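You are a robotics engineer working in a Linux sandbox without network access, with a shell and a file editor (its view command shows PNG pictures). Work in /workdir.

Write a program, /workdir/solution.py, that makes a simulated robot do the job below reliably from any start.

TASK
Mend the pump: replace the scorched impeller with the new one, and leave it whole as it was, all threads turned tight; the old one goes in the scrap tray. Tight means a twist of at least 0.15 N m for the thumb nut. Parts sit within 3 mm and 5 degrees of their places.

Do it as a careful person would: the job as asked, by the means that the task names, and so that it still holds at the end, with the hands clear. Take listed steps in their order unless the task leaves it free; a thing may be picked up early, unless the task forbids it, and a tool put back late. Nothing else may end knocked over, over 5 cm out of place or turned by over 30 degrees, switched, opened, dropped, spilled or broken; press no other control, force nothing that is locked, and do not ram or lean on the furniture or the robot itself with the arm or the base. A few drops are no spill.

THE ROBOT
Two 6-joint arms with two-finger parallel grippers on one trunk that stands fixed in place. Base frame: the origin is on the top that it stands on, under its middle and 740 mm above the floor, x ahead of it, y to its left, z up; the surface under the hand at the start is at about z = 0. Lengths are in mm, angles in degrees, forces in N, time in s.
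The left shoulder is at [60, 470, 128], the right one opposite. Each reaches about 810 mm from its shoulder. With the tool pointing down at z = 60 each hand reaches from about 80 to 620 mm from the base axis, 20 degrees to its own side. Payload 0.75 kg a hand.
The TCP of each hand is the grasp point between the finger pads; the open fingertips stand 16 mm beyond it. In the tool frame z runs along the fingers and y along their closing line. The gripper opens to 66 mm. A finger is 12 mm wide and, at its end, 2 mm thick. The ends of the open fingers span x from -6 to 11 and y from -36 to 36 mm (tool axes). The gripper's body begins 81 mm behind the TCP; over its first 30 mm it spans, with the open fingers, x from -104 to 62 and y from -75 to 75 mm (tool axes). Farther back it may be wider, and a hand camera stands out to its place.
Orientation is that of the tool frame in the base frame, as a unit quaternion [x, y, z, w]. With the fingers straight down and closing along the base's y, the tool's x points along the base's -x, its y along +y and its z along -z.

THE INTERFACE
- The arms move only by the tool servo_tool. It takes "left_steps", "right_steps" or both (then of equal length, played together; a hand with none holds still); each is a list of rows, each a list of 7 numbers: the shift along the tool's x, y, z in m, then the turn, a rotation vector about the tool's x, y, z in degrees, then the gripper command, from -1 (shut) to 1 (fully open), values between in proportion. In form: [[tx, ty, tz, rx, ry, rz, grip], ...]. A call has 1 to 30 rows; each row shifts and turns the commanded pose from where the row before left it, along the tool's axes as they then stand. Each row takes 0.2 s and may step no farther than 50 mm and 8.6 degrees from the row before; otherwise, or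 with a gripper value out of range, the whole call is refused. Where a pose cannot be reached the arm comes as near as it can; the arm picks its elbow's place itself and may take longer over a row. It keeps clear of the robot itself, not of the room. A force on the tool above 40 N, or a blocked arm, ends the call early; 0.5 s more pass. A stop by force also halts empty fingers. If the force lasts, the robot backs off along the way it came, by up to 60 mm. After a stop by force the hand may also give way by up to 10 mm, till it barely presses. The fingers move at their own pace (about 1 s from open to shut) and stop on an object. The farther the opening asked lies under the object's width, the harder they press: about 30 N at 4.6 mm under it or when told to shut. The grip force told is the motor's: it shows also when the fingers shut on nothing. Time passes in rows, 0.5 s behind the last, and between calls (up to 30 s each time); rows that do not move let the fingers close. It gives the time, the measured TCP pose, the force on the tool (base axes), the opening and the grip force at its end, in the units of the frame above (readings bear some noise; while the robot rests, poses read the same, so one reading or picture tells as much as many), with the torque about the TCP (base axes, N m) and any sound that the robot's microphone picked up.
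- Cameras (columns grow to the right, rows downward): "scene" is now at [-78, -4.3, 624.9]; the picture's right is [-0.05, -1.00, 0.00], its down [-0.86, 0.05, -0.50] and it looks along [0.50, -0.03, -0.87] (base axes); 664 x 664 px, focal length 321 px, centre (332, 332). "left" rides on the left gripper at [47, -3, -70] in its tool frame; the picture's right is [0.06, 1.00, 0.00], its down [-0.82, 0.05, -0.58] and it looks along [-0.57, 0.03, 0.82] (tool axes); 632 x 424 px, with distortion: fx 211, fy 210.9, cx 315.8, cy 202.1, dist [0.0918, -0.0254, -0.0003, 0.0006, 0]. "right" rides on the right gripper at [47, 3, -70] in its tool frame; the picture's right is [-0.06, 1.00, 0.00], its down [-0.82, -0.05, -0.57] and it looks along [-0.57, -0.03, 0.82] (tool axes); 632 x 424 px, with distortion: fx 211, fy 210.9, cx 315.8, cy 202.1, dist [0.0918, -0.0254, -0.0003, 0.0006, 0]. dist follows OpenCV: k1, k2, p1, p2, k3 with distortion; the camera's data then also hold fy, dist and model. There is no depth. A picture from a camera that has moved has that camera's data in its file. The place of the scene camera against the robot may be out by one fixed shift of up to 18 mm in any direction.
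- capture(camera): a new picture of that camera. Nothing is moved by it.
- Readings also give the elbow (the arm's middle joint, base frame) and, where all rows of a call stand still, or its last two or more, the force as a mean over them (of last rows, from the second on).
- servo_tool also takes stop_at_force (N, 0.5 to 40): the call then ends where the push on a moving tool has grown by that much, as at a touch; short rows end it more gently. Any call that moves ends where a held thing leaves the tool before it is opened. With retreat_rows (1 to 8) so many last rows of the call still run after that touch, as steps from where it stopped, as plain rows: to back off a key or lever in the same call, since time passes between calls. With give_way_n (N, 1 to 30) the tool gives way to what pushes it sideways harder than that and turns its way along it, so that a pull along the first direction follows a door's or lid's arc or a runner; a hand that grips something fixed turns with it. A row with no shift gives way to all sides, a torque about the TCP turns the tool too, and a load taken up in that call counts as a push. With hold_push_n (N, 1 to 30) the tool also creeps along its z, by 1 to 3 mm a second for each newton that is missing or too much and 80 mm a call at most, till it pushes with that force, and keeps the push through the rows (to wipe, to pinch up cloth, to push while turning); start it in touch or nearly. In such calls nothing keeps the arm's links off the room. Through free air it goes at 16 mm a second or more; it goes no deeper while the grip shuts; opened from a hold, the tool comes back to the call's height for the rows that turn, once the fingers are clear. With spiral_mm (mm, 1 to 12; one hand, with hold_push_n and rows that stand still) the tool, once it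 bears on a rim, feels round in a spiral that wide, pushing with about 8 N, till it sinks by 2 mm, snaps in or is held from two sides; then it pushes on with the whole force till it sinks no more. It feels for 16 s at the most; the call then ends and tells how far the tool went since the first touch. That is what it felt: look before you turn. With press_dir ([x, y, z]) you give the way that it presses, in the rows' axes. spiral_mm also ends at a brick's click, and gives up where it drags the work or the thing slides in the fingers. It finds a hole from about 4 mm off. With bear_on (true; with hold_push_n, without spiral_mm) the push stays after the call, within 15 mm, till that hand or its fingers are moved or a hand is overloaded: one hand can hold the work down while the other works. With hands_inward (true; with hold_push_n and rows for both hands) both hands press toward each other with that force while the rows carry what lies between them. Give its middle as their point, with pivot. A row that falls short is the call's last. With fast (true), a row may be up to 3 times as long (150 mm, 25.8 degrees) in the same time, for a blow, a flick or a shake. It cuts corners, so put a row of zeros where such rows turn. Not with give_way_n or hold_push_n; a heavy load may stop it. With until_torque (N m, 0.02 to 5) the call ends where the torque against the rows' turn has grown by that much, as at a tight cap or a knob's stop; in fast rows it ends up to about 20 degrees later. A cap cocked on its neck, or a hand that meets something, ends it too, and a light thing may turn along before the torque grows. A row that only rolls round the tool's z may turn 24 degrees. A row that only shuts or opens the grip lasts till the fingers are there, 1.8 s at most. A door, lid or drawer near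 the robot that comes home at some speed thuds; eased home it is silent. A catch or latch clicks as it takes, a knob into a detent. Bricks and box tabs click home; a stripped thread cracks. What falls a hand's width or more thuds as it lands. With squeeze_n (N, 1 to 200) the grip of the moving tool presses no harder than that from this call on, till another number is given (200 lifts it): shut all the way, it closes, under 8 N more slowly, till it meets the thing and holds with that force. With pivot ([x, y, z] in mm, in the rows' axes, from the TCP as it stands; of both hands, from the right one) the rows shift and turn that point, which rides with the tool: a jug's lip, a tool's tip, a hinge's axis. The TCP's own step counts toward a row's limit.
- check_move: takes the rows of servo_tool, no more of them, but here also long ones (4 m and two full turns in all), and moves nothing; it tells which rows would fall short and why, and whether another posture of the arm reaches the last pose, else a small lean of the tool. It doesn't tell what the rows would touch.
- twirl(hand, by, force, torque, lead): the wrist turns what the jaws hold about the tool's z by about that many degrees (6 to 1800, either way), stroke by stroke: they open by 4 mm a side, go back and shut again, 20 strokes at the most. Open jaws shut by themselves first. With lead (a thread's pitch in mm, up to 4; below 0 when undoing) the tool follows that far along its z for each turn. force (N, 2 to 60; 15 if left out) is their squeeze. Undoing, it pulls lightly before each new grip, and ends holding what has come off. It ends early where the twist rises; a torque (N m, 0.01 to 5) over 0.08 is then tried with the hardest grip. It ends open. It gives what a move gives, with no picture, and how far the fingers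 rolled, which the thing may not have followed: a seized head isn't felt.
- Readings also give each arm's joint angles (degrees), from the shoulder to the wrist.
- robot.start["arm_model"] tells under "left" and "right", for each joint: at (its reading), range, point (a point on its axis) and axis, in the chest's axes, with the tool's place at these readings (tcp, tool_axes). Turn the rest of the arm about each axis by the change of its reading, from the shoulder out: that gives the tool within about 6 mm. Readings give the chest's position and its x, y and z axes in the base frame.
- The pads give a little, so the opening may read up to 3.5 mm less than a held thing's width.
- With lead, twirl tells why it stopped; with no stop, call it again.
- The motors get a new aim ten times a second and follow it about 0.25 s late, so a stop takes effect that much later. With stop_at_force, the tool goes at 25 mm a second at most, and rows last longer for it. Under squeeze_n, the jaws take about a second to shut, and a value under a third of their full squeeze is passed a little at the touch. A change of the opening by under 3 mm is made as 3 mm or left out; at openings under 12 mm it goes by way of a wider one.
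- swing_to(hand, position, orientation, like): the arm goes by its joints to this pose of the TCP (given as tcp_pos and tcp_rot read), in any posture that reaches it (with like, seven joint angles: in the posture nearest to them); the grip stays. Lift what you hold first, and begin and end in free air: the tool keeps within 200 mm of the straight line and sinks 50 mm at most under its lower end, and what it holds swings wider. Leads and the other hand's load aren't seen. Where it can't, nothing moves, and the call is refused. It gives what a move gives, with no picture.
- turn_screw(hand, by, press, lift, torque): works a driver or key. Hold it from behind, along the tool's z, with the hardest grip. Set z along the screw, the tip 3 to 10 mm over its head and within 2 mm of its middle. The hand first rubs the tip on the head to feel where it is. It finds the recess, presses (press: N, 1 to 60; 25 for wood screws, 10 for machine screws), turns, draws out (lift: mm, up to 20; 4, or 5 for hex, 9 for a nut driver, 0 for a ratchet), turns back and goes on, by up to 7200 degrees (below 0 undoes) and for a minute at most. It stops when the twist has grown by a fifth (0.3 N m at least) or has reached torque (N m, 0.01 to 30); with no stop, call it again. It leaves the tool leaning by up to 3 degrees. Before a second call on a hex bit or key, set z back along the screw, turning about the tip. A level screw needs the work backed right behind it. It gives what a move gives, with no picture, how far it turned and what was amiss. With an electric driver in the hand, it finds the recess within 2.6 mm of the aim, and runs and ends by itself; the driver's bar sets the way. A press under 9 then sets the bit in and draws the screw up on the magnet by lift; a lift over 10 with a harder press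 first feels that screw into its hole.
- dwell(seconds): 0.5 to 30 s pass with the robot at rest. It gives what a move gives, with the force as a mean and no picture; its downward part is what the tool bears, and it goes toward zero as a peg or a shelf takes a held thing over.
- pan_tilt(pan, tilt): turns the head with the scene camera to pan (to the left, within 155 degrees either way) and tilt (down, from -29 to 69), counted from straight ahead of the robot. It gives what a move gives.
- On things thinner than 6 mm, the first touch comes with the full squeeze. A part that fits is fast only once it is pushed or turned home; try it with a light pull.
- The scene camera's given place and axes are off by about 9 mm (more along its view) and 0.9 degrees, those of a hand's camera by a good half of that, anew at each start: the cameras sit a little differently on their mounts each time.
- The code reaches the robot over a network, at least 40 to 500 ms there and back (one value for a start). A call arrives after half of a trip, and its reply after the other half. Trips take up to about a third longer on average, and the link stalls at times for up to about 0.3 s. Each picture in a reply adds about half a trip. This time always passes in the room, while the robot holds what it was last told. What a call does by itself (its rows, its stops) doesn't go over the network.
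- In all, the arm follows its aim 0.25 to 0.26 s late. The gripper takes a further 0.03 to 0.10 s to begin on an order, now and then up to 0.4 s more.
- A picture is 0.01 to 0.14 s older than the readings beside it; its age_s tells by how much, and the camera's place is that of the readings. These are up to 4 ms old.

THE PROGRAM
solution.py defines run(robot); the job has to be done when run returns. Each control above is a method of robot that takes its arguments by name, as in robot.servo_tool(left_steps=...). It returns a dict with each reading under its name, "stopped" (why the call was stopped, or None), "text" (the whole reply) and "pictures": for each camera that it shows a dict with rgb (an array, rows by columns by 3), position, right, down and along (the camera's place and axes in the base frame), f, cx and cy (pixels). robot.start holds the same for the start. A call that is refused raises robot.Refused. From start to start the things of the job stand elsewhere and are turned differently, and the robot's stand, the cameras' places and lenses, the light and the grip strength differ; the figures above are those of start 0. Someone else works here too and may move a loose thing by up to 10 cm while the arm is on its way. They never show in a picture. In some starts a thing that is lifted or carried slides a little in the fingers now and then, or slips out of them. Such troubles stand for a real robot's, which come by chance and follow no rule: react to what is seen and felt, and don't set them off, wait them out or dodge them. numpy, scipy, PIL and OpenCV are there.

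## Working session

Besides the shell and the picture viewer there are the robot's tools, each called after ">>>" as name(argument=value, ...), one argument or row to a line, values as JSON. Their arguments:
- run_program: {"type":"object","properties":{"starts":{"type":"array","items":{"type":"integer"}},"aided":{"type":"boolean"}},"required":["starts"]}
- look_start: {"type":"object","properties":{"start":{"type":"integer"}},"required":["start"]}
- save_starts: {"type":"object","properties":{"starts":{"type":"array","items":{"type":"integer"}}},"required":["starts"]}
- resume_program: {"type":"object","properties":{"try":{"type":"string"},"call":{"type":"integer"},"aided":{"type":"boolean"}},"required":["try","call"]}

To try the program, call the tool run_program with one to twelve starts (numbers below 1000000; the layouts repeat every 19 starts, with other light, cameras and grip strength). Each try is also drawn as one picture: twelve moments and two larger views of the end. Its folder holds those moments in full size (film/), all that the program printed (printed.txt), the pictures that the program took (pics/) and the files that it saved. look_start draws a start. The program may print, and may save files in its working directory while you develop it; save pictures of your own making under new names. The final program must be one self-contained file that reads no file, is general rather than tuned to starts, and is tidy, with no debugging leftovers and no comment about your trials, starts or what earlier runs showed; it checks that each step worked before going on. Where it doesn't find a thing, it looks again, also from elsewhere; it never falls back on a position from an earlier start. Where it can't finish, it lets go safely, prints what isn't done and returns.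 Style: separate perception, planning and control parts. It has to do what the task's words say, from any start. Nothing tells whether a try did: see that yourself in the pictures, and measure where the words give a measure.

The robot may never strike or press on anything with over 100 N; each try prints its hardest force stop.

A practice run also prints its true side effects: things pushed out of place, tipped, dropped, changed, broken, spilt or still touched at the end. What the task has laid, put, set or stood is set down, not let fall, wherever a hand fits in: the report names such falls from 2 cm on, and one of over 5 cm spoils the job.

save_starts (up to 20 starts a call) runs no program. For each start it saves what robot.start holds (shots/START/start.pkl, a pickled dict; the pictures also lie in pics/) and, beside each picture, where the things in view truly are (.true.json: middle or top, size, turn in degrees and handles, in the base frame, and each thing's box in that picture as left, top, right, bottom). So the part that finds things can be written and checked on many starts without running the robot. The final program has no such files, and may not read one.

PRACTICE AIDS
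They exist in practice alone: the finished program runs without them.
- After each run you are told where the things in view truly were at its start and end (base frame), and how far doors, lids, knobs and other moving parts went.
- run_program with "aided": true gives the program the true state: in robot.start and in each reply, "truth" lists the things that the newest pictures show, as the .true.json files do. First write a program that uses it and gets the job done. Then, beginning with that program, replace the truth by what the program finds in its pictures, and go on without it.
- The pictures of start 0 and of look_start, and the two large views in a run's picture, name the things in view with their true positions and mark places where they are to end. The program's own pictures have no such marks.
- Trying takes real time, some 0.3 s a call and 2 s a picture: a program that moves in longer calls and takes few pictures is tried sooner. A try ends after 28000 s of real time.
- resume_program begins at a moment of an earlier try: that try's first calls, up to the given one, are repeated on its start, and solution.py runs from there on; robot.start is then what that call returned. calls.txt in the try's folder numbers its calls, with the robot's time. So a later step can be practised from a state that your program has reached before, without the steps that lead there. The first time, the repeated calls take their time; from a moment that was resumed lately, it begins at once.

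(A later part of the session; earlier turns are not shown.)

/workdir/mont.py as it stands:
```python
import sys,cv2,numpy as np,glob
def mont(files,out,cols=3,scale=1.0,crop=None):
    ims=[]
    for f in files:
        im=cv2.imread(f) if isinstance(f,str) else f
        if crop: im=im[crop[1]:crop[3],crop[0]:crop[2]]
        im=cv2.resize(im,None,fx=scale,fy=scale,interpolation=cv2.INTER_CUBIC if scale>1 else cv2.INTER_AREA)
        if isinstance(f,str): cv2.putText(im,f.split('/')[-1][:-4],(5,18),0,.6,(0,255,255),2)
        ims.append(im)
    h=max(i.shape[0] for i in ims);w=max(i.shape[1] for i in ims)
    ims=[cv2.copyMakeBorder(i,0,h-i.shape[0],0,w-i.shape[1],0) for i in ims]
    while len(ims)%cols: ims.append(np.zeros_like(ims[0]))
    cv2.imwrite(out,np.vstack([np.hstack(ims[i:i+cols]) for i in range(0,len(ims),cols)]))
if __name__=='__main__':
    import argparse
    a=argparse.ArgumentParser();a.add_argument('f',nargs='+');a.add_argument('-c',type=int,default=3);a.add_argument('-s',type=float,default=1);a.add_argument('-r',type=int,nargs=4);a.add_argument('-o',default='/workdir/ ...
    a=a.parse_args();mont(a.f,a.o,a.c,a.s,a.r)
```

```bash
cd /workdir; cat src/4_control.py
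```

```text
# ========================================================================================= control

class Arm:
    """The kinematics of one arm, for its six joints that move. Joint angles are in radians."""

    MOVING = [0, 1, 3, 4, 5, 6]

    def __init__(self, start, side):
        model, chest = start['arm_model'][side], np.array(start['chest position'])
        self.side = side
        self.home = np.radians(model['at'])[self.MOVING]
        self.limits = np.radians(model['range'])[self.MOVING]
        self.points = np.array(model['point'])[self.MOVING] + chest
        self.axes = unit(np.array(model['axis'])[self.MOVING])
        self.tool = make(Rotation.from_matrix(np.transpose(model['tool_axes'])).as_matrix(), model['tcp'] + chest)

    def forward(self, q):
        """The tool's pose and its Jacobian."""
        T, axes, points = np.eye(4), [], []
        for axis, point, angle in zip(self.axes, self.points, q - self.home):
            axes.append(T[:3, :3] @ axis)
            points.append(apply(T, point))
            R = rot(axis * angle)
            T = T @ make(R, point - R @ point)
        T = T @ self.tool
        return T, np.vstack([np.cross(axes, T[:3, 3] - points).T, np.transpose(axes)])

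    def pose(self, q):
        return self.forward(q)[0]

    def _miss(self, q, T):
        pose, J = self.forward(q)
        return np.r_[T[:3, 3] - pose[:3, 3], rotvec(T[:3, :3] @ pose[:3, :3].T)], J

    def inverse(self, T, q):
        """The joint angles near q that come closest to pose T."""
        weight = np.array([1, 1, 1, 200, 200, 200.])
        for _ in range(30):
            miss, J = self._miss(q, T)
            J = J * weight[:, None]
            step = np.linalg.solve(J.T @ J + np.eye(6), J.T @ (miss * weight))
            q = q + step * .3 / max(.3, abs(step).max())
            if abs(step).max() < 1e-6:
                break
        return q

    def solve(self, T):
        """Joint angles for T in the usual posture, and how many degrees the joints have to spare."""
        q = self.inverse(T, self.home)
        q[5] = (q[5] + np.pi) % (2 * np.pi) - np.pi
        spare = np.degrees(np.minimum(q - self.limits[:, 0], self.limits[:, 1] - q))
        return q, spare if abs(offset(self.pose(q), T)).max() < .5 else np.full(6, -1.)

    def measured(self, reply):
        """The joint angles, sharpened by the finer reading of the tool's pose."""
        q = np.radians(reply[self.side + '_joint angles'])[self.MOVING]
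        T = make(Rotation.from_quat(reply[self.side + '_tcp_rot']).as_matrix(), reply[self.side + '_tcp_pos'])
        miss, J = self._miss(q, T)
        weight = 1 / np.array([.05, .05, .05, 6e-4, 6e-4, 6e-4]) ** 2
        return q + np.linalg.solve(J.T @ (J * weight[:, None]) + np.eye(6) / 6e-4 ** 2, J.T @ (weight * miss))


class Hand:
    """Moves one hand, and makes up for its soft, sticking joints and for the errors of its readings.

    read is the tool's pose as the motors tell it and aim the pose commanded; pose is where the
    fingers truly are, as last corrected by sight.
    """

    SLACK = np.radians([.18, 1., .42, .13, .18, .15])      # each joint trails its aim by this much
    SAG = np.radians([0, -.65, .2, 0, -.1, 0])             # and needs this lead to bear the arm
    JITTER = np.radians([.08, .15, .18, .1, .13, .12])     # and ends a move this far off
    JOINT_SETS = [np.array(s, bool) for s in itertools.product((0, 1), repeat=6)][1:]
    OPEN = 66.

    def __init__(self, robot, side):
        self.robot, self.side, self.arm = robot, side, Arm(robot.start, side)
        self.load = self.hold = None        # the thing in the fingers and its pose in the tool's frame
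        self._note(robot.start)
        self.aim, self.bias, self.gap_order = self.read, self.SAG, self.OPEN
        self.mount = inv(self.read) @ View(robot.start['pictures'][side]).pose
        self.shift, self.turn = np.zeros(3), np.eye(3)
        self.calibrated = self.parked = False

    @property
    def pose(self):
        return make(self.turn @ self.read[:3, :3], self.read[:3, 3] + self.shift)

    @property
    def load_pose(self):
        return self.pose @ self.hold

    def _as_read(self, T):
        return make(self.turn.T @ T[:3, :3], T[:3, 3] - self.shift)

    def correct(self, pose):
        """Takes this to be where the tool truly is."""
        self.shift, self.turn = pose[:3, 3] - self.read[:3, 3], pose[:3, :3] @ self.read[:3, :3].T

    def spare(self, T):
        """How many degrees each joint has to spare at pose T; below zero if T is out of reach."""
        return self.arm.solve(self._as_read(T))[1]

    def reaches(self, *poses):
        return all(self.spare(T).min() > 6 for T in poses)

    def roll_to(self, T):
        """By how many degrees the wrist has to roll to get to pose T."""
        return abs(np.degrees(self.arm.solve(self._as_read(T))[0][5] - self.q[5]))

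    def look(self, hide_fingers=True):
        view = View(self.robot.capture(camera=self.side)['pictures'][self.side])
        view.pose = self.pose @ self.mount
        if hide_fingers:
            view.hide_fingers(self.pose, self.gap)
        return view

    def calibrate(self):
        """Finds how the camera sits against the fingers, from pictures of them at three gaps."""
        sights = []
        for gap in (14, 40, self.OPEN):
            self.grip(gap)
            view = self.look(hide_fingers=False)
            view.pose = self.mount
            sights.append((view, self.gap))
        fingers = find_fingers(sights)
        self.calibrated = fingers.holds(.6)
        if self.calibrated:
            self.mount = inv(fingers.pose) @ self.mount

    def _note(self, reply):
        self.q = self.arm.measured(reply)
        self.read = self.arm.pose(self.q)
        self.gap = reply[self.side + '_finger_gap']
        self.force = np.array(reply[self.side + '_wrist_force'])
        self.twist = reply[self.side + '_torque'][2]
        self.heard = ' '.join(line for line in reply['text'].split('\n') if line.startswith('heard'))

    def _send(self, rows, **options):
        """Plays rows of (shift, turn, gap) in the tool's axes. Gives False if a stop ended them."""
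        self.parked = False
        for first in range(0, len(rows), 30):
            steps, aim = [], self.aim
            for shift, turn, gap in rows[first:first + 30]:
                steps.append([float(x) for x in (*np.round(np.divide(shift, 1000), 4), *turn, gap / 33 - 1)])
                aim = aim @ make(rot(np.radians(turn)), shift)
            try:
                reply = self.robot.servo_tool(**{self.side + '_steps': steps}, **options)
            except self.robot.Refused as refusal:
                raise Mishap(f'a move was refused: {refusal}')
            self._note(reply)
            cut_short = reply['stopped'] or 'out of reach' in reply['text']
            self.aim, self.bias = (self.read, self.SAG) if cut_short else (aim, self.bias)
            if self.load and self.gap < self.load.part.gap - 6:
                lost, self.load = self.load, None
                lost.pose = upright(at(*(self.pose @ self.hold)[:2, 3], MAT_Z))
                raise Mishap(f'the {lost.part.name} slipped out of the fingers')
            if cut_short and 'until_torque' in options:
                return False
            if cut_short:
                raise Mishap(f'the {self.side} arm was stopped: {reply["stopped"] or "out of reach"}')
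        return True

    def _play(self, aims):
        rows, aim = [], self.aim
        for goal in aims:
            for T in between(aim, goal, 45, 8):
                step = inv(aim) @ T
                shift, turn = np.round(step[:3, 3], 1), np.round(np.degrees(rotvec(step[:3, :3])), 2)
                rows.append((shift, turn, self.gap_order))
                aim = aim @ make(rot(np.radians(turn)), shift)
        self._send(rows)

    def route(self, T, step=20):
        """The poses on the straight way to T, with the wrist rolling within its range."""
        goal, spare = self.arm.solve(self._as_read(T))
        if spare.min() < 2:
            raise Mishap(f'the {self.side} arm cannot reach its goal')
        start, way = self.pose[:3, 3], T[:3, 3] - self.pose[:3, 3]
        turn = max(np.degrees(abs(goal - self.q)[[0, 3, 4, 5]].max()), np.linalg.norm(offset(self.pose, T)[3:]))
        n = int(np.ceil(max(np.linalg.norm(way) / step, turn / 7, 1)))
        return [make(self.turn @ self.arm.pose(self.q + t * (goal - self.q))[:3, :3], start + t * way)
                for t in np.arange(1, n + 1) / n]

    def follow(self, poses, free=True):
        """Runs through the poses, each joint's aim leading by its slack. free: nothing will be touched."""
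        path = [self.q]
        for T in poses:
            path.append(self.arm.inverse(self._as_read(T), path[-1]))
        aims, lead = [], np.zeros(6)
        for i in range(1, len(path)):
            ahead = path[min(i + 1, len(poses))] - path[i - 1]
            lead = np.where(abs(ahead) > 2e-4, np.sign(ahead) * self.SLACK, lead)
            if i == 1 and len(poses) > 1:
                aims.append(self.arm.pose(path[0] + self.bias + .8 * lead))
            aims.append(self.arm.pose(path[i] + self.bias + lead))
        self._play(aims)
        if free:
            self.bias = self.bias + .3 * np.clip(path[-1] - self.q, -.03, .03)

    def move(self, T, step=20, free=True):
        self.follow(self.route(T, step), free)

    def settle(self, T, tolerance, tries=10):
        """Nudges the joints that help most, till the tool is at T within the tolerance."""
        scale = np.repeat(tolerance, [2, 1, 2, 1])
        for _ in range(tries):
            if within(offset(self.pose, T), tolerance):
                break
            miss = offset(self.read, self._as_read(T)) / scale
            J = self.arm.forward(self.q)[1] * (np.repeat([1, 180 / np.pi], 3) / scale)[:, None]
            options = []
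            for joints in self.JOINT_SETS:
                step = np.zeros(6)
                step[joints] = np.linalg.lstsq(J[:, joints], miss, rcond=None)[0]
                left_over = ((miss - J @ step) ** 2).sum() + .3 * ((J * self.JITTER)[:, joints] ** 2).sum()
                options.append((left_over, step))
            step = min(options, key=lambda option: option[0])[1]
            goal = self.q + step
            self._play([self.arm.pose(goal + self.bias + .8 * np.sign(step) * self.SLACK)])
            self.bias = self.bias + .5 * np.clip(goal - self.q, -.02, .02)

    def push(self, shift):
        """Shifts the aim, and gives how far the tool followed in height."""
        before = self.pose[2, 3]
        self._play([shifted(self.aim, shift)])
        return abs(self.pose[2, 3] - before)

    def relax(self):
        """Takes the aim back to where the tool is, so that it presses on nothing."""
        self._play([self.arm.pose(self.q + self.bias)])

    def roll(self, steps, **options):
        """Rolls about the tool's axis by steps of (angle, gap)."""
        done = self._send([((0, 0, 0), (0, 0, angle), gap) for angle, gap in steps], **options)
        self.gap_order = steps[-1][1]
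        return done

    def grip(self, gap):
        self.roll([(0, gap)])

    def release(self, opening):
        self.relax()
        self.load = None
        self.grip(opening)
```

```bash
cd /workdir; cat src/5_planning.py
```

```text
# ======================================================================================== planning

@dataclass(eq=False)
class Thing:
    """A loose thing: on its seat in the pump's frame, or else last seen at pose."""
    part: Part
    seat: np.ndarray = None
    pose: np.ndarray = None


class Block(NamedTuple):
    """An obstacle: a rectangle, widened by a radius, that reaches up to a top."""
    pose: np.ndarray
    top: float
    radius: float = 0
    half: tuple = (0, 0)

    def distances(self, points):
        beyond = abs(apply(inv(upright(self.pose)), points)[:, :2]) - self.half
        return np.hypot(*np.maximum(beyond, 0).T) + np.minimum(beyond.max(1), 0) - self.radius


@dataclass
class World:
    """What is known of the bench."""
    pump: np.ndarray = None
    mat: np.ndarray = None
    mat_half: np.ndarray = None
    nuts: list = field(default_factory=lambda: [Thing(NUT, seat) for seat in NUT_SEATS])
    housing: Thing = field(default_factory=lambda: Thing(HOUSING, HOUSING_SEAT))
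    old: Thing = field(default_factory=lambda: Thing(OLD_IMPELLER, IMPELLER_SEAT))
    new: Thing = field(default_factory=lambda: Thing(NEW_IMPELLER))
    tray: Thing = field(default_factory=lambda: Thing(TRAY))

    @property
    def things(self):
        return [*self.nuts, self.housing, self.old, self.new, self.tray]

    def pose_of(self, thing):
        return thing.pose if thing.seat is None else self.pump @ thing.seat

    def inset(self, point):
        """How far the point lies inside the mat."""
        return (self.mat_half - abs(apply(inv(self.mat), point)[:2])).min()

    def pump_shape(self, unsure=None):
        """The motor with all that sits on it; the edges of the unsure thing are left out."""
        shape = Shape().join(MOTOR, at())
        for thing in self.things:
            if thing.seat is not None:
                shape.join(thing.part.shape, thing.seat, edges=thing is not unsure)
        return shape

    def blocks(self, *ignored):
        blocks = [Block(self.pump, 25, half=(55, 70)), Block(self.pump @ at(y=-30), 58, half=(24, 30)),
                  Block(self.pump, 89, 36), *(Block(self.pump @ at(*stud), 123, 9) for stud in STUDS)]
        for thing in self.things:
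            pose = self.pose_of(thing)
            if pose is None or thing in ignored:
                continue
            top = pose[2, 3] + thing.part.height
            if thing.part is HOUSING:
                blocks += [Block(pose, top, 14), Block(pose, top - 29, 56),
                           Block(pose @ at(x=-50), top - 32, half=(18, 10))]
            elif thing.part is TRAY:
                blocks.append(Block(pose, top, half=(60, 48)))
            else:
                blocks.append(Block(pose, top + tilt_of(pose) / 3, thing.part.radius))
        return blocks

    def walls(self):
        """What the hand cannot pass over: the robot's mast and whatever stands behind the mat."""
        return [Block(at(), 2000, 45), Block(self.mat @ at(x=self.mat_half[0] + 135), 2000, half=(100, 900))]


def tool_at(height, yaw):
    """The tool pointing down, with its fingertips at this height."""
    return at(z=height + TIP, yaw=yaw) @ np.diag([-1., 1, -1, 1])


def gripper_points(gap):
    """Points on the outside of the gripper, in the tool's frame."""
    points = []
    for back in range(0, 97, 8):
        width, thickness = min(6 + .38 * back, 28), min(2 + .43 * back, 27)
        points += itertools.product((-width, 0, width), np.outer((1, -1), (gap / 2, gap / 2 + thickness)).ravel(),
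                                    [TIP - back])
    points += itertools.product((-25, 0, 25), np.linspace(-77, 77, 11), [-80])
    points += itertools.product((38, 50, 62), (-10, 10), [-72])
    points += itertools.product(np.linspace(-115, -45, 6), (-30, -10, 10, 30), (-100, -150))
    return np.vstack([points, circle(45, 12) + [0, 0, -200]])


def hand_points(hand):
    points = gripper_points(hand.gap)
    if hand.load:
        points = np.vstack([points, apply(hand.hold, np.vstack(hand.load.part.shape.hulls))])
    return points


def clearance(points, blocks):
    return min(np.maximum(block.distances(points), points[:, 2] - block.top).min() for block in blocks)


def lift_needed(points, blocks, margin=18, floor=40):
    lifts = [floor - points[:, 2].min()]
    for block in blocks:
        over = block.distances(points) < margin + 6
        if over.any():
            lifts.append(block.top + margin - points[over, 2].min())
    return max(lifts)


def plan_way(hand, goal, blocks):
    """Poses that lead to the goal over all blocks, and no higher than that takes."""
    poses, points = [hand.pose, *hand.route(goal)], hand_points(hand)
    lowest = min(hand.pose[2, 3], goal[2, 3])
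    heights = np.array([max(lowest, T[2, 3] + lift_needed(apply(T, points), blocks)) for T in poses])
    heights[[0, -1]] = np.maximum(heights[[0, -1]], [hand.pose[2, 3], goal[2, 3]])
    steps = np.arange(len(poses))
    heights = (heights - 22 * abs(steps[:, None] - steps)).max(1)
    way = [raised(T, z - T[2, 3]) for T, z in zip(poses, heights)]
    rise = between(hand.pose, way[0], 12, 7) if heights[0] > hand.pose[2, 3] + 1 else []
    drop = between(way[-1], goal, 12, 7) if heights[-1] > goal[2, 3] + 1 else []
    return rise + way[1:] + drop


def pick_pose(hand, options, points, blocks, lift):
    """Of the tool's poses, the one to take: within reach, clear of all blocks and with little roll.

    It has to be within reach when raised by lift, too. Gives its index, or None.
    """
    def cost(T):
        room = min(clearance(apply(raised(T, h), points), blocks) for h in (0, lift))
        return 30 * max(0, 18 - room) + hand.roll_to(T) / 3 + 3 * max(0, 25 - hand.spare(T)[5])

    usable = [i for i, T in enumerate(options) if hand.reaches(T, raised(T, lift))]
    return min(usable, key=lambda i: cost(options[i]), default=None)


def hover_lift(part):
    """How far over its grip the hand stands to look at a part."""
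    return part.height - part.hold + 32


def plan_grip(hand, world, thing):
    """The tool's pose in the thing's frame for gripping it, or None."""
    part, pose = thing.part, world.pose_of(thing)
    grips = [tool_at(part.hold, yaw) for yaw in part.grips]
    slopes = [abs((pose @ grip)[2, 1]) for grip in grips]
    grips = [grip for grip, slope in zip(grips, slopes) if slope < min(slopes) + .1]
    blocks = world.walls() + ([] if thing.seat is not None else world.blocks(thing))
    best = pick_pose(hand, [pose @ grip for grip in grips], gripper_points(part.opening), blocks, hover_lift(part))
    return None if best is None else grips[best]


def plan_put(hand, places, blocks, lift):
    """Of the places for the hand's load, the one to take, or None."""
    best = pick_pose(hand, [T @ inv(hand.hold) for T in places], gripper_points(hand.load.part.opening), blocks, lift)
    return None if best is None else places[best]


def turns_of(pose, step):
    return [pose @ at(yaw=yaw) for yaw in range(0, 360, step)]


def ease(hand, poses):
    """How easily the hand gets to the poses of its TCP, pointing down: the least joint reserve."""
    return min(hand.spare(make(tool_at(0, 0)[:3, :3], T[:3, 3]))[:5].min() for T in poses)


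def plan_parking(world, thing, hands, seen_clutter):
    """A free spot on the mat, near the pump and within easy reach of all these hands."""
    part = thing.part
    grid = np.mgrid[-world.mat_half[0]:world.mat_half[0]:10, -world.mat_half[1]:world.mat_half[1]:10]
    spots = apply(world.mat, np.pad(grid.reshape(2, -1).T, ((0, 0), (0, 1))))
    inset = np.array([world.inset(spot) for spot in spots]) - part.radius
    room = np.min([block.distances(spots) for block in world.blocks(thing)], 0) - part.radius
    from_pump = np.hypot(*(spots - world.pump[:3, 3])[:, :2].T)
    cost = from_pump + 20 * np.maximum(0, 50 - inset) + 20 * np.maximum(0, 42 - room)
    cost += 20 * np.maximum(0, 150 - from_pump)
    if len(seen_clutter):
        tidy = cKDTree(seen_clutter).query(spots[:, :2])[0] - part.radius
        cost += 10 * np.maximum(0, 20 - tidy)
    for i in np.argsort(cost):
        spot = at(*spots[i])
        over = [raised(spot, part.hold + TIP + h) for h in (0, 90)]
        if inset[i] > 10 and room[i] > 15 and all(ease(hand, over) > 20 for hand in hands):
            return spot
    raise Trouble(f'there is no free spot for the {part.name}')
```

```bash
cd /workdir; head -c 29000 src/6_job.py
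```

```text
# ========================================================================================= the job

ROUGH, FINE, EXACT = (1., 1.5, 1.2, 2.), (.55, .8, .8, 1.), (.35, 1.2, .7, .5)
STROKE = 96             # the roll of one stroke on a nut
TIGHT = .25             # N m beyond the wrist's friction


class Bench:
    """Finds, takes, carries and puts things, and keeps the world up to date."""

    def __init__(self, robot):
        self.robot, self.world = robot, World()
        self.hands = [Hand(robot, 'left'), Hand(robot, 'right')]
        self.scene_shift = np.zeros(3)

    # ---- getting about

    def travel(self, hand, goal, *ignored):
        hand.follow(plan_way(hand, goal, self.world.blocks(hand.load, *ignored)))

    def rest(self, hand):
        if hand.parked:
            return
        side = 1 if hand.side == 'left' else -1
        goal = at(270, 390 * side) @ tool_at(230, 0)
        if self.world.pump is None:
            hand.move(goal)
        else:
            self.travel(hand, goal)
        hand.parked = True

    def engage(self, hand):
        """Clears the bench for this hand. Before its first work it is calibrated on the pump."""
        for other in self.hands:
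            if other is not hand:
                self.rest(other)
        if not hand.calibrated:
            self.calibrate(hand)
            self.hover_over_pump(hand)

    def calibrate(self, hand):
        for roll in (0, 50, -100):
            if roll:
                hand.move(hand.pose @ at(yaw=roll))
            hand.calibrate()
            if hand.calibrated:
                return
        raise Trouble(f'the {hand.side} camera does not make out its fingers')

    def hover_over_pump(self, hand):
        """Looks at the pump from above, from several sides if need be, and corrects the hand by it."""
        top = max(block.top for block in self.world.blocks())
        views = [at(*self.world.pump[:2, 3]) @ tool_at(top + height, yaw)
                 for height in (45, 25) for yaw in range(0, 360, 60)]
        for view in sorted(filter(hand.reaches, views), key=lambda T: hand.roll_to(T) - 2 * T[2, 3])[:4]:
            self.travel(hand, view)
            if self.fix(hand, hand.look(), leeway=70):
                return
        raise Trouble('the pump is not seen from above')

    # ---- seeing

    def scene(self):
        view = View(self.robot.capture(camera='scene')['pictures']['scene'])
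        view.pose = shifted(view.pose, self.scene_shift)
        return view

    def head_turns(self):
        """Scene views, one after the other, each with the head turned elsewhere."""
        yield self.scene()
        for pan, tilt in ((0, 58), (25, 55), (-25, 55), (0, 58)):
            self.robot.pan_tilt(pan=pan, tilt=tilt)
            yield self.scene()

    def survey(self):
        """Finds mat, pump, tray and new impeller, and gives the hand that suits the pump best."""
        world = self.world
        for hand in self.hands:
            self.rest(hand)
        for view in self.head_turns():
            mat = find_mat(view)
            if mat:
                world.mat, world.mat_half = mat
                pump = find_pump(view, world.pump_shape(), lambda point: world.inset(point) > 0)
                if pump.holds(.5, 60):
                    break
        else:
            raise Trouble('the pump is not found')
        world.pump = at(*pump.pose[:2, 3], 0, yaw_of(pump.pose))
        hand = max(self.hands, key=lambda h: ease(h, [raised(world.pump @ seat, 70) for seat in NUT_SEATS]))
        self.engage(hand)
        world.pump = shifted(world.pump, -hand.shift * [1, 1, 0])
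        hand.shift = hand.shift * [0, 0, 1]
        self.scene_shift = world.pump[:3, 3] - pump.pose[:3, 3]
        view.pose = shifted(view.pose, self.scene_shift)
        world.mat, world.mat_half = find_mat(view)
        for thing in (world.tray, world.new):
            thing.pose = next(iter(self.candidates(view, thing)), None)
        return hand

    def fix(self, hand, view, unsure=None, leeway=0):
        """Corrects the hand's pose, and the view's, by the pump in the view."""
        shape, pump = self.world.pump_shape(unsure), self.world.pump
        fit = track_pump(view, shape, pump, leeway)
        if not leeway and not fit.holds(.6, 40):
            fit = best_of([fit, track_pump(view, shape, pump, 30)])
        if fit.holds(.5, 30):
            hand.correct(pump @ inv(fit.pose) @ hand.pose)
            view.pose = hand.pose @ hand.mount
        return fit.holds(.5, 30)

    def see_pump(self, hand, unsure=None, leeway=0):
        view = self.see_load(hand) if hand.load else hand.look()
        if not self.fix(hand, view, unsure, leeway):
            raise Mishap('the pump is not seen clearly')
        return view

    def see_load(self, hand):
        """Measures how the load sits in the fingers. Gives the view, with the load masked."""
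        view, part = hand.look(), hand.load.part
        fit = track_part(view, part, hand.load_pose, (2, 3, 3, 3))
        if not fit.holds(.65):
            fit = best_of([fit, track_part(view, part, hand.load_pose, (6, 6, 15, 15), leeway=20)])
        if not fit.holds(.45):
            raise Mishap(f'the {part.name} is not seen in the fingers')
        hand.hold = inv(hand.pose) @ fit.pose
        view.hide(part.shape, fit.pose)
        return view

    def candidates(self, view, thing):
        """Where the view shows the thing's colour and no other known thing is; the likeliest first."""
        world = self.world
        others = [world.pose_of(other) for other in world.things if other is not thing and other.part is thing.part]
        for other in world.things:
            if other.seat is not None:
                view.hide(other.part.shape, world.pose_of(other))
        view.hide(MOTOR, world.pump)
        places = [T for T in colour_places(view, thing.part) if world.inset(T[:3, 3]) > -130
                  and all(pose is None or apart(T, pose) > 20 for pose in others)]
        last = world.pump if thing.pose is None else thing.pose
        return sorted(places, key=lambda T: apart(T, last) - 2 * min(0, world.inset(T[:3, 3])))

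    def spot(self, hand, thing):
        """Looks for a loose thing from where the hand is, and notes its pose if it is found."""
        view, part = self.see_load(hand) if hand.load else hand.look(), thing.part
        seen = view.hidden.copy()
        places = self.candidates(view, thing)[:3]
        view.hidden = seen
        for place in places:
            fit = find_part(view, part, place)
            if fit.holds(.55, 20) and colour_share(view, part, fit.pose) > .4:
                thing.pose = fit.pose
                return True
        return False

    def search(self, thing):
        """Finds a thing that is not where it was: by the scene camera, then from above."""
        world = self.world
        for hand in self.hands:
            if not hand.load:
                self.rest(hand)
        last = world.pump if thing.pose is None else thing.pose
        grid = [world.mat @ at(x, y) for x in (-160, -40, 80) for y in range(-300, 301, 150)]
        places = self.candidates(self.scene(), thing)[:3] + sorted(grid, key=lambda T: apart(T, last))
        for place in places:
            hand = next((h for h in self.hands if h.load), None) or max(self.hands, key=lambda h: ease(h, [place]))
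            self.engage(hand)
            views = [at(*place[:2, 3]) @ tool_at(MAT_Z + thing.part.height + 70, yaw) for yaw in range(0, 360, 45)]
            blocks = world.blocks(hand.load)
            views = [raised(T, max(0, lift_needed(apply(T, hand_points(hand)), blocks))) for T in views]
            best = pick_pose(hand, views, hand_points(hand), world.walls(), 0)
            if best is not None:
                self.travel(hand, views[best])
                if self.spot(hand, thing):
                    return
        raise Trouble(f'the {thing.part.name} is not found')

    # ---- taking and putting

    def close_in(self, hand, thing, grip, watch):
        """Brings the open fingers round the thing; watch() looks and updates what is known."""
        part = thing.part
        for back, tolerance in ((min(part.height - part.hold + 6, 30), ROUGH), (0, FINE)):
            def goal():
                return self.world.pose_of(thing) @ raised(grip, back)

            hand.move(goal(), step=4)
            for _ in range(4):
                hand.settle(goal(), tolerance)
                watch()
                if within(offset(hand.pose, goal()), 2 * np.array(tolerance)):
                    break
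            else:
                raise Mishap(f'the fingers do not get round the {part.name}')
        hand.relax()

    def shut_on(self, hand, thing):
        hand.grip(0)
        if abs(hand.gap - thing.part.gap) > 3:
            raise Mishap(f'the fingers shut to {hand.gap} mm on the {thing.part.name}')

    def carry(self, hand, thing):
        """Notes that the thing is in the fingers."""
        hand.load, hand.hold = thing, inv(hand.pose) @ self.world.pose_of(thing)
        thing.seat = thing.pose = None

    def reach_on_pump(self, hand, thing, grip):
        self.engage(hand)
        hand.grip(thing.part.opening)
        self.travel(hand, raised(self.world.pose_of(thing) @ grip, hover_lift(thing.part)))
        self.see_pump(hand, leeway=40)

    def pick_up(self, thing, preferred):
        """Takes a loose thing from the bench, with the preferred hand if it can. Gives the hand."""
        world, part = self.world, thing.part
        if thing.pose is None:
            self.search(thing)
        for _ in range(8):
            for hand in sorted(self.hands, key=lambda h: h is not preferred):
                grip = plan_grip(hand, world, thing)
                if grip is not None:
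                    break
            else:
                raise Trouble(f'the {part.name} is out of reach')
            self.engage(hand)
            if hand.gap_order != part.opening:
                hand.grip(part.opening)
            self.travel(hand, thing.pose @ raised(grip, hover_lift(part)), thing)
            if not self.spot(hand, thing):
                self.search(thing)
                continue
            grip = plan_grip(hand, world, thing)
            if grip is not None and within(offset(hand.pose, thing.pose @ raised(grip, hover_lift(part))), (12, 15, 8, 20)):
                break
        else:
            raise Mishap(f'the {part.name} does not stay put')

        def watch():
            view = hand.look()
            fit = levelled(view, part, track_part(view, part, thing.pose, (4, 4, 4, 5), leeway=10))
            if not fit.holds(.5):
                raise Mishap(f'the {part.name} is no longer between the fingers')
            thing.pose = fit.pose

        self.close_in(hand, thing, grip, watch)
        self.shut_on(hand, thing)
        self.carry(hand, thing)
        hand.move(raised(hand.pose, 30), step=6)
        self.see_load(hand)
        return hand

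    def fetch(self, thing, hands):
        """Gets a loose thing into one of these hands, by way of the other hand if it is out of reach."""
        for _ in range(3):
            hand = next((h for h in self.hands if h.load is thing), None) or self.pick_up(thing, hands[0])
            if hand in hands:
                return hand
            self.park(hand, self.hands)
        raise Trouble(f'the {thing.part.name} cannot be handed over')

    def set_down(self, hand, place):
        """Lowers the load onto the level place till it bears, lets go and rises."""
        thing, part = hand.load, hand.load.part
        hand.move(raised(place, 12) @ inv(hand.hold), step=5)
        free = [hand.force[2]]
        while hand.load_pose[2, 3] > place[2, 3] - 25 and len(free) < 20:
            if hand.push([0, 0, -2.5]) < 1.5 and hand.force[2] > np.median(free) + 3:
                break
            free.append(min(hand.force[2], np.median(free) + 2))
        else:
            raise Mishap(f'the {part.name} finds nothing to stand on')
        if hand.load_pose[2, 3] > place[2, 3] + 10:
            raise Mishap(f'something lies where the {part.name} is to go')
        thing.pose = hand.load_pose
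        hand.release(part.opening)
        hand.move(raised(hand.pose, hover_lift(part)), step=6)
        if not self.spot(hand, thing):
            raise Mishap(f'the {part.name} is not seen where it was put')

    def park(self, hand, hands):
        """Puts the load on a free spot of the mat that these hands reach."""
        world, thing = self.world, hand.load
        spot = plan_parking(world, thing, hands, clutter(self.scene()))
        place = plan_put(hand, turns_of(spot, 30), world.blocks(thing) + world.walls(), 60)
        if place is None:
            raise Trouble(f'the {thing.part.name} cannot be put down')
        self.travel(hand, raised(place, 32) @ inv(hand.hold))
        self.see_load(hand)
        self.set_down(hand, place)

    def insert(self, hand, seat, depth, force):
        """Lowers the load over its seat till it bears with this force, at most depth over the seat.

        The pictures guide it all the way. Gives whether it was heard to snap in.
        """
        part, goal = hand.load.part, self.world.pump @ seat

        def error():
            self.see_pump(hand)
            return offset(goal, hand.load_pose)

        def over(height):
            return raised(goal, height) @ inv(hand.hold)

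        self.travel(hand, over(part.entry + 20))
        self.see_pump(hand, leeway=40)
        hand.move(over(part.entry + 8), step=3)
        error()
        for _ in range(5):
            hand.settle(over(part.entry + 3), EXACT)
            miss = error()
            if np.hypot(*miss[:2]) < .5:
                break
        hand.move(over(part.entry - 1), step=1.5, free=False)
        for _ in range(40):
            miss = error()
            home = miss[2] < depth
            if 'snap' in hand.heard or home and hand.force[2] > force:
                return 'snap' in hand.heard
            if not home and hand.force[2] > 11:
                break
            give = .25 * (hand.force[:2] - np.clip(hand.force[:2], -4, 4))
            hand.push([*(give - .5 * miss[:2]), -3])
        raise Mishap(f'the {part.name} sticks {miss[2]:.1f} mm over its seat')

    def comes_up(self, hand, by=7):
        """Whether what the fingers grip follows a light pull."""
        before = hand.pose
        hand.move(raised(before, by), step=2, free=False)
        return hand.pose[2, 3] - before[2, 3] > by / 2

    def recover(self):
        """After a mishap: frees the fingers and rises."""
        for hand in self.hands:
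            if hand.parked:
                continue
            if not hand.load:
                hand.release(min(max(hand.gap + 10, hand.gap_order), hand.OPEN))
            for lift in (45, 25):
                if hand.reaches(raised(hand.pose, lift)):
                    hand.move(raised(hand.pose, lift), step=4, free=False)
                    break


class Repair(Bench):
    """The steps of the repair. Each starts from the world as it is, so that it can be repeated."""

    worker = None

    def steps(self):
        world = self.world
        return [('find the pump', self.begin),
                *((f'take off nut {i + 1}', self.take_off_nut, nut) for i, nut in enumerate(world.nuts)),
                ('take off the housing', self.take_off_housing),
                ('put the scorched impeller in the tray', self.scrap_old_impeller),
                ('fit the new impeller', self.fit_new_impeller),
                ('put the housing back', self.fit_housing),
                *((f'tighten nut {i + 1}', self.fit_nut, nut, NUT_SEATS[i]) for i, nut in enumerate(world.nuts)),
                ('check the pump', self.inspect)]

    def attempt(self, step, *arguments, tries=6):
        for remaining in reversed(range(tries)):
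            try:
                return step(*arguments)
            except Mishap as mishap:
                if not remaining:
                    raise
                print(f'{mishap}; trying again')
                try:
                    self.recover()
                except Mishap as second:
                    print(second)

    def begin(self):
        self.worker = self.survey()

    def hands_for(self, *poses):
        """The hands that can work at these poses, the one that does so most easily first."""
        poses = [raised(T, TIP + 50) for T in poses]
        hands = sorted(self.hands, key=lambda hand: -ease(hand, poses))
        return [hand for hand in hands if ease(hand, poses) > 8]

    def put_aside(self, hand, thing):
        if hand.load is thing:
            self.park(hand, [hand])
        elif not self.spot(hand, thing):
            self.search(thing)

    # ---- nuts

    def nut_grip(self, hand, seat, way):
        """The grip at the start of a stroke (way: 1 tightens, -1 undoes), in the nut's frame."""
        middle = max((0, 180), key=lambda yaw: hand.spare(self.world.pump @ seat @ tool_at(NUT.hold, yaw))[5])
        return tool_at(NUT.hold, middle + way * STROKE / 2)

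    def watch_nut(self, hand, nut):
        """Measures the nut's height over its seat."""
        view = self.see_pump(hand, unsure=nut)
        fit = track_part(view, NUT, self.world.pose_of(nut), (.5, 5, 1, 1))
        if not fit.holds(.5):
            raise Mishap('the nut is not seen on its stud')
        nut.seat = raised(nut.seat, (inv(self.world.pump) @ fit.pose)[2, 3] - nut.seat[2, 3])
        return nut.seat[2, 3] - NUT_SEATS[0][2, 3]

    def stay_over(self, hand, nut, grip):
        height = self.watch_nut(hand, nut)
        goal = self.world.pose_of(nut) @ grip
        if abs(offset(hand.pose, goal)[5]) > 5:
            hand.move(goal)
        if not within(offset(hand.pose, goal), (1.3, 1.8, 2, 5)):
            hand.settle(goal, (.8, 1.2, 1.2, 2))
            hand.relax()
        return height

    @staticmethod
    def stroke(way, rate=24):
        """The rows of one stroke on a nut and those of the way back with open fingers."""
        ahead = [(0, 0)] + [(way * rate, 0)] * (STROKE // rate) + [(0, 0)]
        back = [(0, NUT.opening)] + [(-way * 24, NUT.opening)] * (STROKE // 24) + [(0, NUT.opening)]
        return ahead, back

    def take_off_nut(self, nut):
        hand = self.worker
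        if nut.seat is not None:
            grip = self.nut_grip(hand, nut.seat, -1)
            self.reach_on_pump(hand, nut, grip)
            self.close_in(hand, nut, grip, lambda: self.watch_nut(hand, nut))
            heights = []
            for _ in range(24):
                hand.roll(2 * sum(self.stroke(-1), []))
                heights.append(self.stay_over(hand, nut, grip))
                stalled = len(heights) > 3 and heights[-1] < heights[-3] + .3
                if heights[-1] > THREAD_LENGTH - .3 or stalled:
                    hand.settle(self.world.pose_of(nut) @ grip, FINE)
                    self.shut_on(hand, nut)
                    before = hand.pose
                    if self.comes_up(hand):
                        break
                    hand.release(NUT.opening)
            else:
                raise Trouble('a nut does not come off')
            nut.seat = raised(nut.seat, hand.pose[2, 3] - before[2, 3])
            self.carry(hand, nut)
            hand.move(raised(hand.pose, 12), step=2)
            self.see_load(hand)
        self.put_aside(hand, nut)

    def fit_nut(self, nut, seat):
        hand = self.worker
        grip = self.nut_grip(hand, seat, 1)
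        if nut.seat is None:
            self.fetch(nut, [hand])
            hand.hold = hand.hold @ at(yaw=yaw_of(inv(hand.hold) @ inv(grip)))
            self.insert(hand, seat, depth=NUT.entry - 2, force=4.5)
            hand.load, nut.seat = None, raised(seat, THREAD_LENGTH)
            hand.roll(sum(self.stroke(1), []))
            hand.relax()
        else:
            self.reach_on_pump(hand, nut, grip)
            self.close_in(hand, nut, grip, lambda: self.watch_nut(hand, nut))
        friction = []
        for _ in range(45):
            height = self.stay_over(hand, nut, grip)
            if height > 2:
                hand.roll(2 * sum(self.stroke(1), []))
                continue
            ahead, back = self.stroke(1, rate=8)
            if hand.roll(ahead, until_torque=.15):
                friction.append(hand.twist)
                hand.roll(back)
                continue
            tight = self.tighten(hand, TIGHT + np.clip(np.median(friction or [0]), .04, .1))
            hand.release(NUT.opening)
            if tight:
                break
        else:
            raise Trouble('a nut does not run down its thread')
        if self.watch_nut(hand, nut) > 1.5:
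            raise Trouble('a nut binds over its seat')
        hand.move(raised(hand.pose, hover_lift(NUT)), step=5)

    @staticmethod
    def tighten(hand, twist):
        for _ in range(12):
            hand.roll([(3, 0)])
            if hand.twist > twist:
                return True
        return False

    # ---- housing

    def take_off_housing(self):
        hand, housing = self.worker, self.world.housing
        if housing.seat is not None:
            self.grip_on_pump(hand, housing)
            self.draw_off(hand, housing)
        self.put_aside(hand, housing)

    def grip_on_pump(self, hand, thing):
        grip = plan_grip(hand, self.world, thing)
        if grip is None:
            raise Trouble(f'the {thing.part.name} is out of reach')
        self.reach_on_pump(hand, thing, grip)
        self.close_in(hand, thing, grip, lambda: self.see_pump(hand))
        self.shut_on(hand, thing)

    def draw_off(self, hand, thing):
        """Pulls the gripped thing straight up till it is clear of the studs."""
        start, part = hand.pose, thing.part
        if not self.comes_up(hand):
            for _ in range(16):
                give = .25 * (hand.force[:2] - np.clip(hand.force[:2], -3, 3))
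                hand.push([*give, 3.5])
                if hand.pose[2, 3] > start[2, 3] + 4 or hand.force[2] < -33:
                    break
        if hand.pose[2, 3] < start[2, 3] + 3 or abs(hand.gap - part.gap) > 3:
            raise Mishap(f'the {part.name} does not come off')
        seat = thing.seat
        thing.seat = raised(seat, hand.pose[2, 3] - start[2, 3])
        self.carry(hand, thing)
        hand.hold = inv(start) @ self.world.pump @ seat
        hand.move(raised(start, 128 - seat[2, 3]), step=2.5)
        self.see_load(hand)

    def fit_housing(self):
        world = self.world
        hand = self.fetch(world.housing, [self.worker])
        self.insert(hand, HOUSING_SEAT, depth=2, force=9)
        self.leave_on_pump(hand, HOUSING_SEAT)

    def leave_on_pump(self, hand, seat):
        """Lets go of the load and checks that it sits on its seat."""
        thing, part = hand.load, hand.load.part
        hand.release(part.opening)
        thing.seat = seat
        hand.move(raised(hand.pose, hover_lift(part)), step=3)
        view = self.see_pump(hand, unsure=thing)
        fit = track_part(view, part, self.world.pose_of(thing), (2, 3, 3, 3))
        if not fit.holds(.5) or not within(offset(fit.pose, self.world.pose_of(thing)), (2, 2.2, 3.5, 4.5)):
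            raise Mishap(f'the {part.name} does not sit on its seat')

    # ---- impellers

    def scrap_old_impeller(self):
        world, old, tray = self.world, self.world.old, self.world.tray
        if tray.pose is None:
            self.search(tray)
        if old.seat is not None:
            at_pump = self.hands_for(world.pose_of(old))
            hand = next((h for h in at_pump if h in self.hands_for(tray.pose)), self.worker)
            self.grip_on_pump(hand, old)
            self.draw_off(hand, old)
        for _ in range(5):
            hand = self.fetch(old, self.hands_for(tray.pose))
            floor = raised(upright(tray.pose), TRAY_FLOOR)
            place = plan_put(hand, turns_of(floor, 90), world.blocks(old, tray) + world.walls(), 50)
            if place is None:
                raise Trouble('the tray is out of reach')
            self.travel(hand, raised(place, 45) @ inv(hand.hold))
            if not self.see_tray(hand):
                self.search(tray)
            elif apart(tray.pose, place) < 20:
                self.set_down(hand, shifted(place, tray.pose[:3, 3] + [0, 0, TRAY_FLOOR] - place[:3, 3]))
                if apart(old.pose, tray.pose) < 35:
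                    return
        raise Mishap('the scorched impeller is not in the tray')

    def see_tray(self, hand):
        view, tray = self.see_load(hand), self.world.tray
        fit = track_part(view, TRAY, upright(tray.pose), (15, 4, .5, 6), leeway=40)
        if fit.holds(.5, 15) and colour_share(view, TRAY, fit.pose) > .7:
            tray.pose = upright(fit.pose)
            return True
        return False

    def fit_new_impeller(self):
        world, new = self.world, self.world.new
        hand = self.fetch(new, self.hands_for(world.pump @ IMPELLER_SEAT))
        place = plan_put(hand, turns_of(world.pump @ IMPELLER_SEAT, 90), world.walls(), 50)
        if place is None:
            raise Trouble('the shaft is out of reach')
        seat = inv(world.pump) @ place
        if not self.insert(hand, seat, depth=4, force=30) and self.comes_up(hand, 5):
            raise Mishap('the new impeller has not snapped on')
        self.leave_on_pump(hand, seat)

    def inspect(self):
        self.hover_over_pump(self.worker)

    def leave(self):
        """Puts down whatever is still held and takes the hands clear."""
        for hand in self.hands:
            try:
                if hand.load:
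                    self.park(hand, [hand])
                if not hand.parked:
                    self.recover()
                    self.rest(hand)
            except Trouble as trouble:
                print(f'the {hand.side} hand is not clear: {trouble}')


def run(robot):
    repair = Repair(robot)
    steps = repair.steps()
    try:
        while steps:
            repair.attempt(*steps[0][1:])
            steps.pop(0)
        print('The pump is mended.')
    except Trouble as trouble:
        print(f'Giving up: {trouble}. Not done: {"; ".join(step[0] for step in steps)}.')
    repair.leave()
```

```bash
cd /workdir; tail -c +29001 src/6_job.py
```

```text
(no output)
```

```bash
cd /workdir; cat lv.py; for s in 0 1 2 4 9 18; do echo "== $s"; cat runs/021_start$s/printed.txt | cut -c1-600; done
```

```text
import pickle,sys,glob,cv2,numpy as np,argparse
from mont import mont
def load(run): return pickle.load(open(glob.glob(f'/workdir/runs/{run}/log.pkl')[0],'rb'))
def pic(l):
    p=dict(l['pic']);p['rgb']=cv2.imdecode(p['rgb'],1);return p
def getview(l):
    import prog
    v=prog.View(pic(l))
    if 'pose' in l: v.pose=l['pose']@l['mount'];v.hide_fingers(l['pose'],l['gap'])
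    return v
def show(items,cols=3,scale=1,crop=None,fits=True):
    ims=[]
    for name,l in items:
        im=pic(l)['rgb'][:,:,::-1].copy();o=np.zeros(2)
        if crop: im=im[crop[1]:crop[3],crop[0]:crop[2]];o=np.array(crop[:2])
        im=cv2.resize(im,None,fx=scale,fy=scale,interpolation=cv2.INTER_CUBIC if scale>1 else cv2.INTER_AREA)
        txt=''
        for f,col in zip(l['fits'][-3:] if fits else [],[(0,0,255),(255,0,255),(0,255,255)]):
            for p in f['pix']:
                q=(p-o+.5)*scale-.5;cv2.circle(im,(int(q[0]*16),int(q[1]*16)),14,col,-1,cv2.LINE_AA,4)
            txt+=f" {f['share']:.2f}"
        cv2.putText(im,f"{name} {l['where'][-40:]}{txt}",(3,14),0,.45,(0,255,255),1);ims.append(im)
    mont(ims,'/workdir/v/a.png',cols)
if __name__=='__main__':
    a=argparse.ArgumentParser();a.add_argument('i',nargs='+');a.add_argument('-c',type=int,default=3);a.add_argument('-s',type=float,default=1);a.add_argument('-r',type=int,nargs=4);a.add_argument('-n',action='store_true')
    a=a.parse_args();items=[]
    for x in a.i:
        if '_' in x: L=load(x);run=x
        else: items.append((run[-3:]+':'+x,L[int(x)]))
    show(items,a.c,a.s,a.r,not a.n)
== 0
0 find the pump call 0 | 1 take off nut 1 call 11 | 2 take off nut 2 call 83 | 3 take off nut 3 call 141 | 4 take off the housing call 214 | 5 put the scorched impeller in the tray call 243 | the scorched impeller is not seen where it was put; trying again
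   (call 300, pic 79)
6 fit the new impeller call 325 | 7 put the housing back call 387 | 8 tighten nut 1 call 494 | 9 tighten nut 2 call 602 | 10 tighten nut 3 call 726 | 11 check the pump call 847 | DONE 1173.2 1402
   (call 849, pic 233)
== 1
0 find the pump call 0 | 1 take off nut 1 call 11 | 2 take off nut 2 call 71 | 3 take off nut 3 call 136 | 4 take off the housing call 196 | the housing is not seen where it was put; trying again
   (call 225, pic 68)
5 put the scorched impeller in the tray call 229 | the scorched impeller is not seen where it was put; trying again
   (call 255, pic 75)
the right arm was stopped: stopped in row 20 (right hand): the force on the tool passed its limit at 51 N (the readings are from after the stop); the commanded pose is now the measured one; trying again
   (call 298, pic 94)
GIVING UP the pump is not seen from above
   (call 335, pic 110)
== 2
0 find the pump call 0 | 1 take off nut 1 call 11 | 2 take off nut 2 call 75 | 3 take off nut 3 call 141 | 4 take off the housing call 217 | 5 put the scorched impeller in the tray call 241 | 6 fit the new impeller call 273 | 7 put the housing back call 341 | GIVING UP the pump is not seen from above
   (call 348, pic 97)
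== 4
0 find the pump call 0 | 1 take off nut 1 call 11 | 2 take off nut 2 call 84 | 3 take off nut 3 call 140 | 4 take off the housing call 211 | the housing is not seen where it was put; trying again
   (call 239, pic 68)
5 put the scorched impeller in the tray call 243 | the right arm was stopped: stopped in row 5 (right hand): the held thing left the tool; the commanded pose is now the measured one; trying again
   (call 265, pic 76)
the scorched impeller is not seen where it was put; trying again
   (call 303, pic 82)
GIVING UP the scorched impeller does not stay put
   (call 397, pic 127)
== 9
0 find the pump call 0 | 1 take off nut 1 call 11 | 2 take off nut 2 call 78 | 3 take off nut 3 call 131 | the thumb nut is not seen where it was put; trying again
   (call 218, pic 62)
4 take off the housing call 222 | 5 put the scorched impeller in the tray call 255 | the scorched impeller is not seen where it was put; trying again
   (call 289, pic 80)
GIVING UP the scorched impeller is not found
   (call 330, pic 98)
== 18
0 find the pump call 0 | 1 take off nut 1 call 11 | 2 take off nut 2 call 78 | 3 take off nut 3 call 147 | 4 take off the housing call 228 | 5 put the scorched impeller in the tray call 260 | the scorched impeller is not seen where it was put; trying again
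   (call 307, pic 81)
GIVING UP the scorched impeller is not found
   (call 348, pic 99)
```

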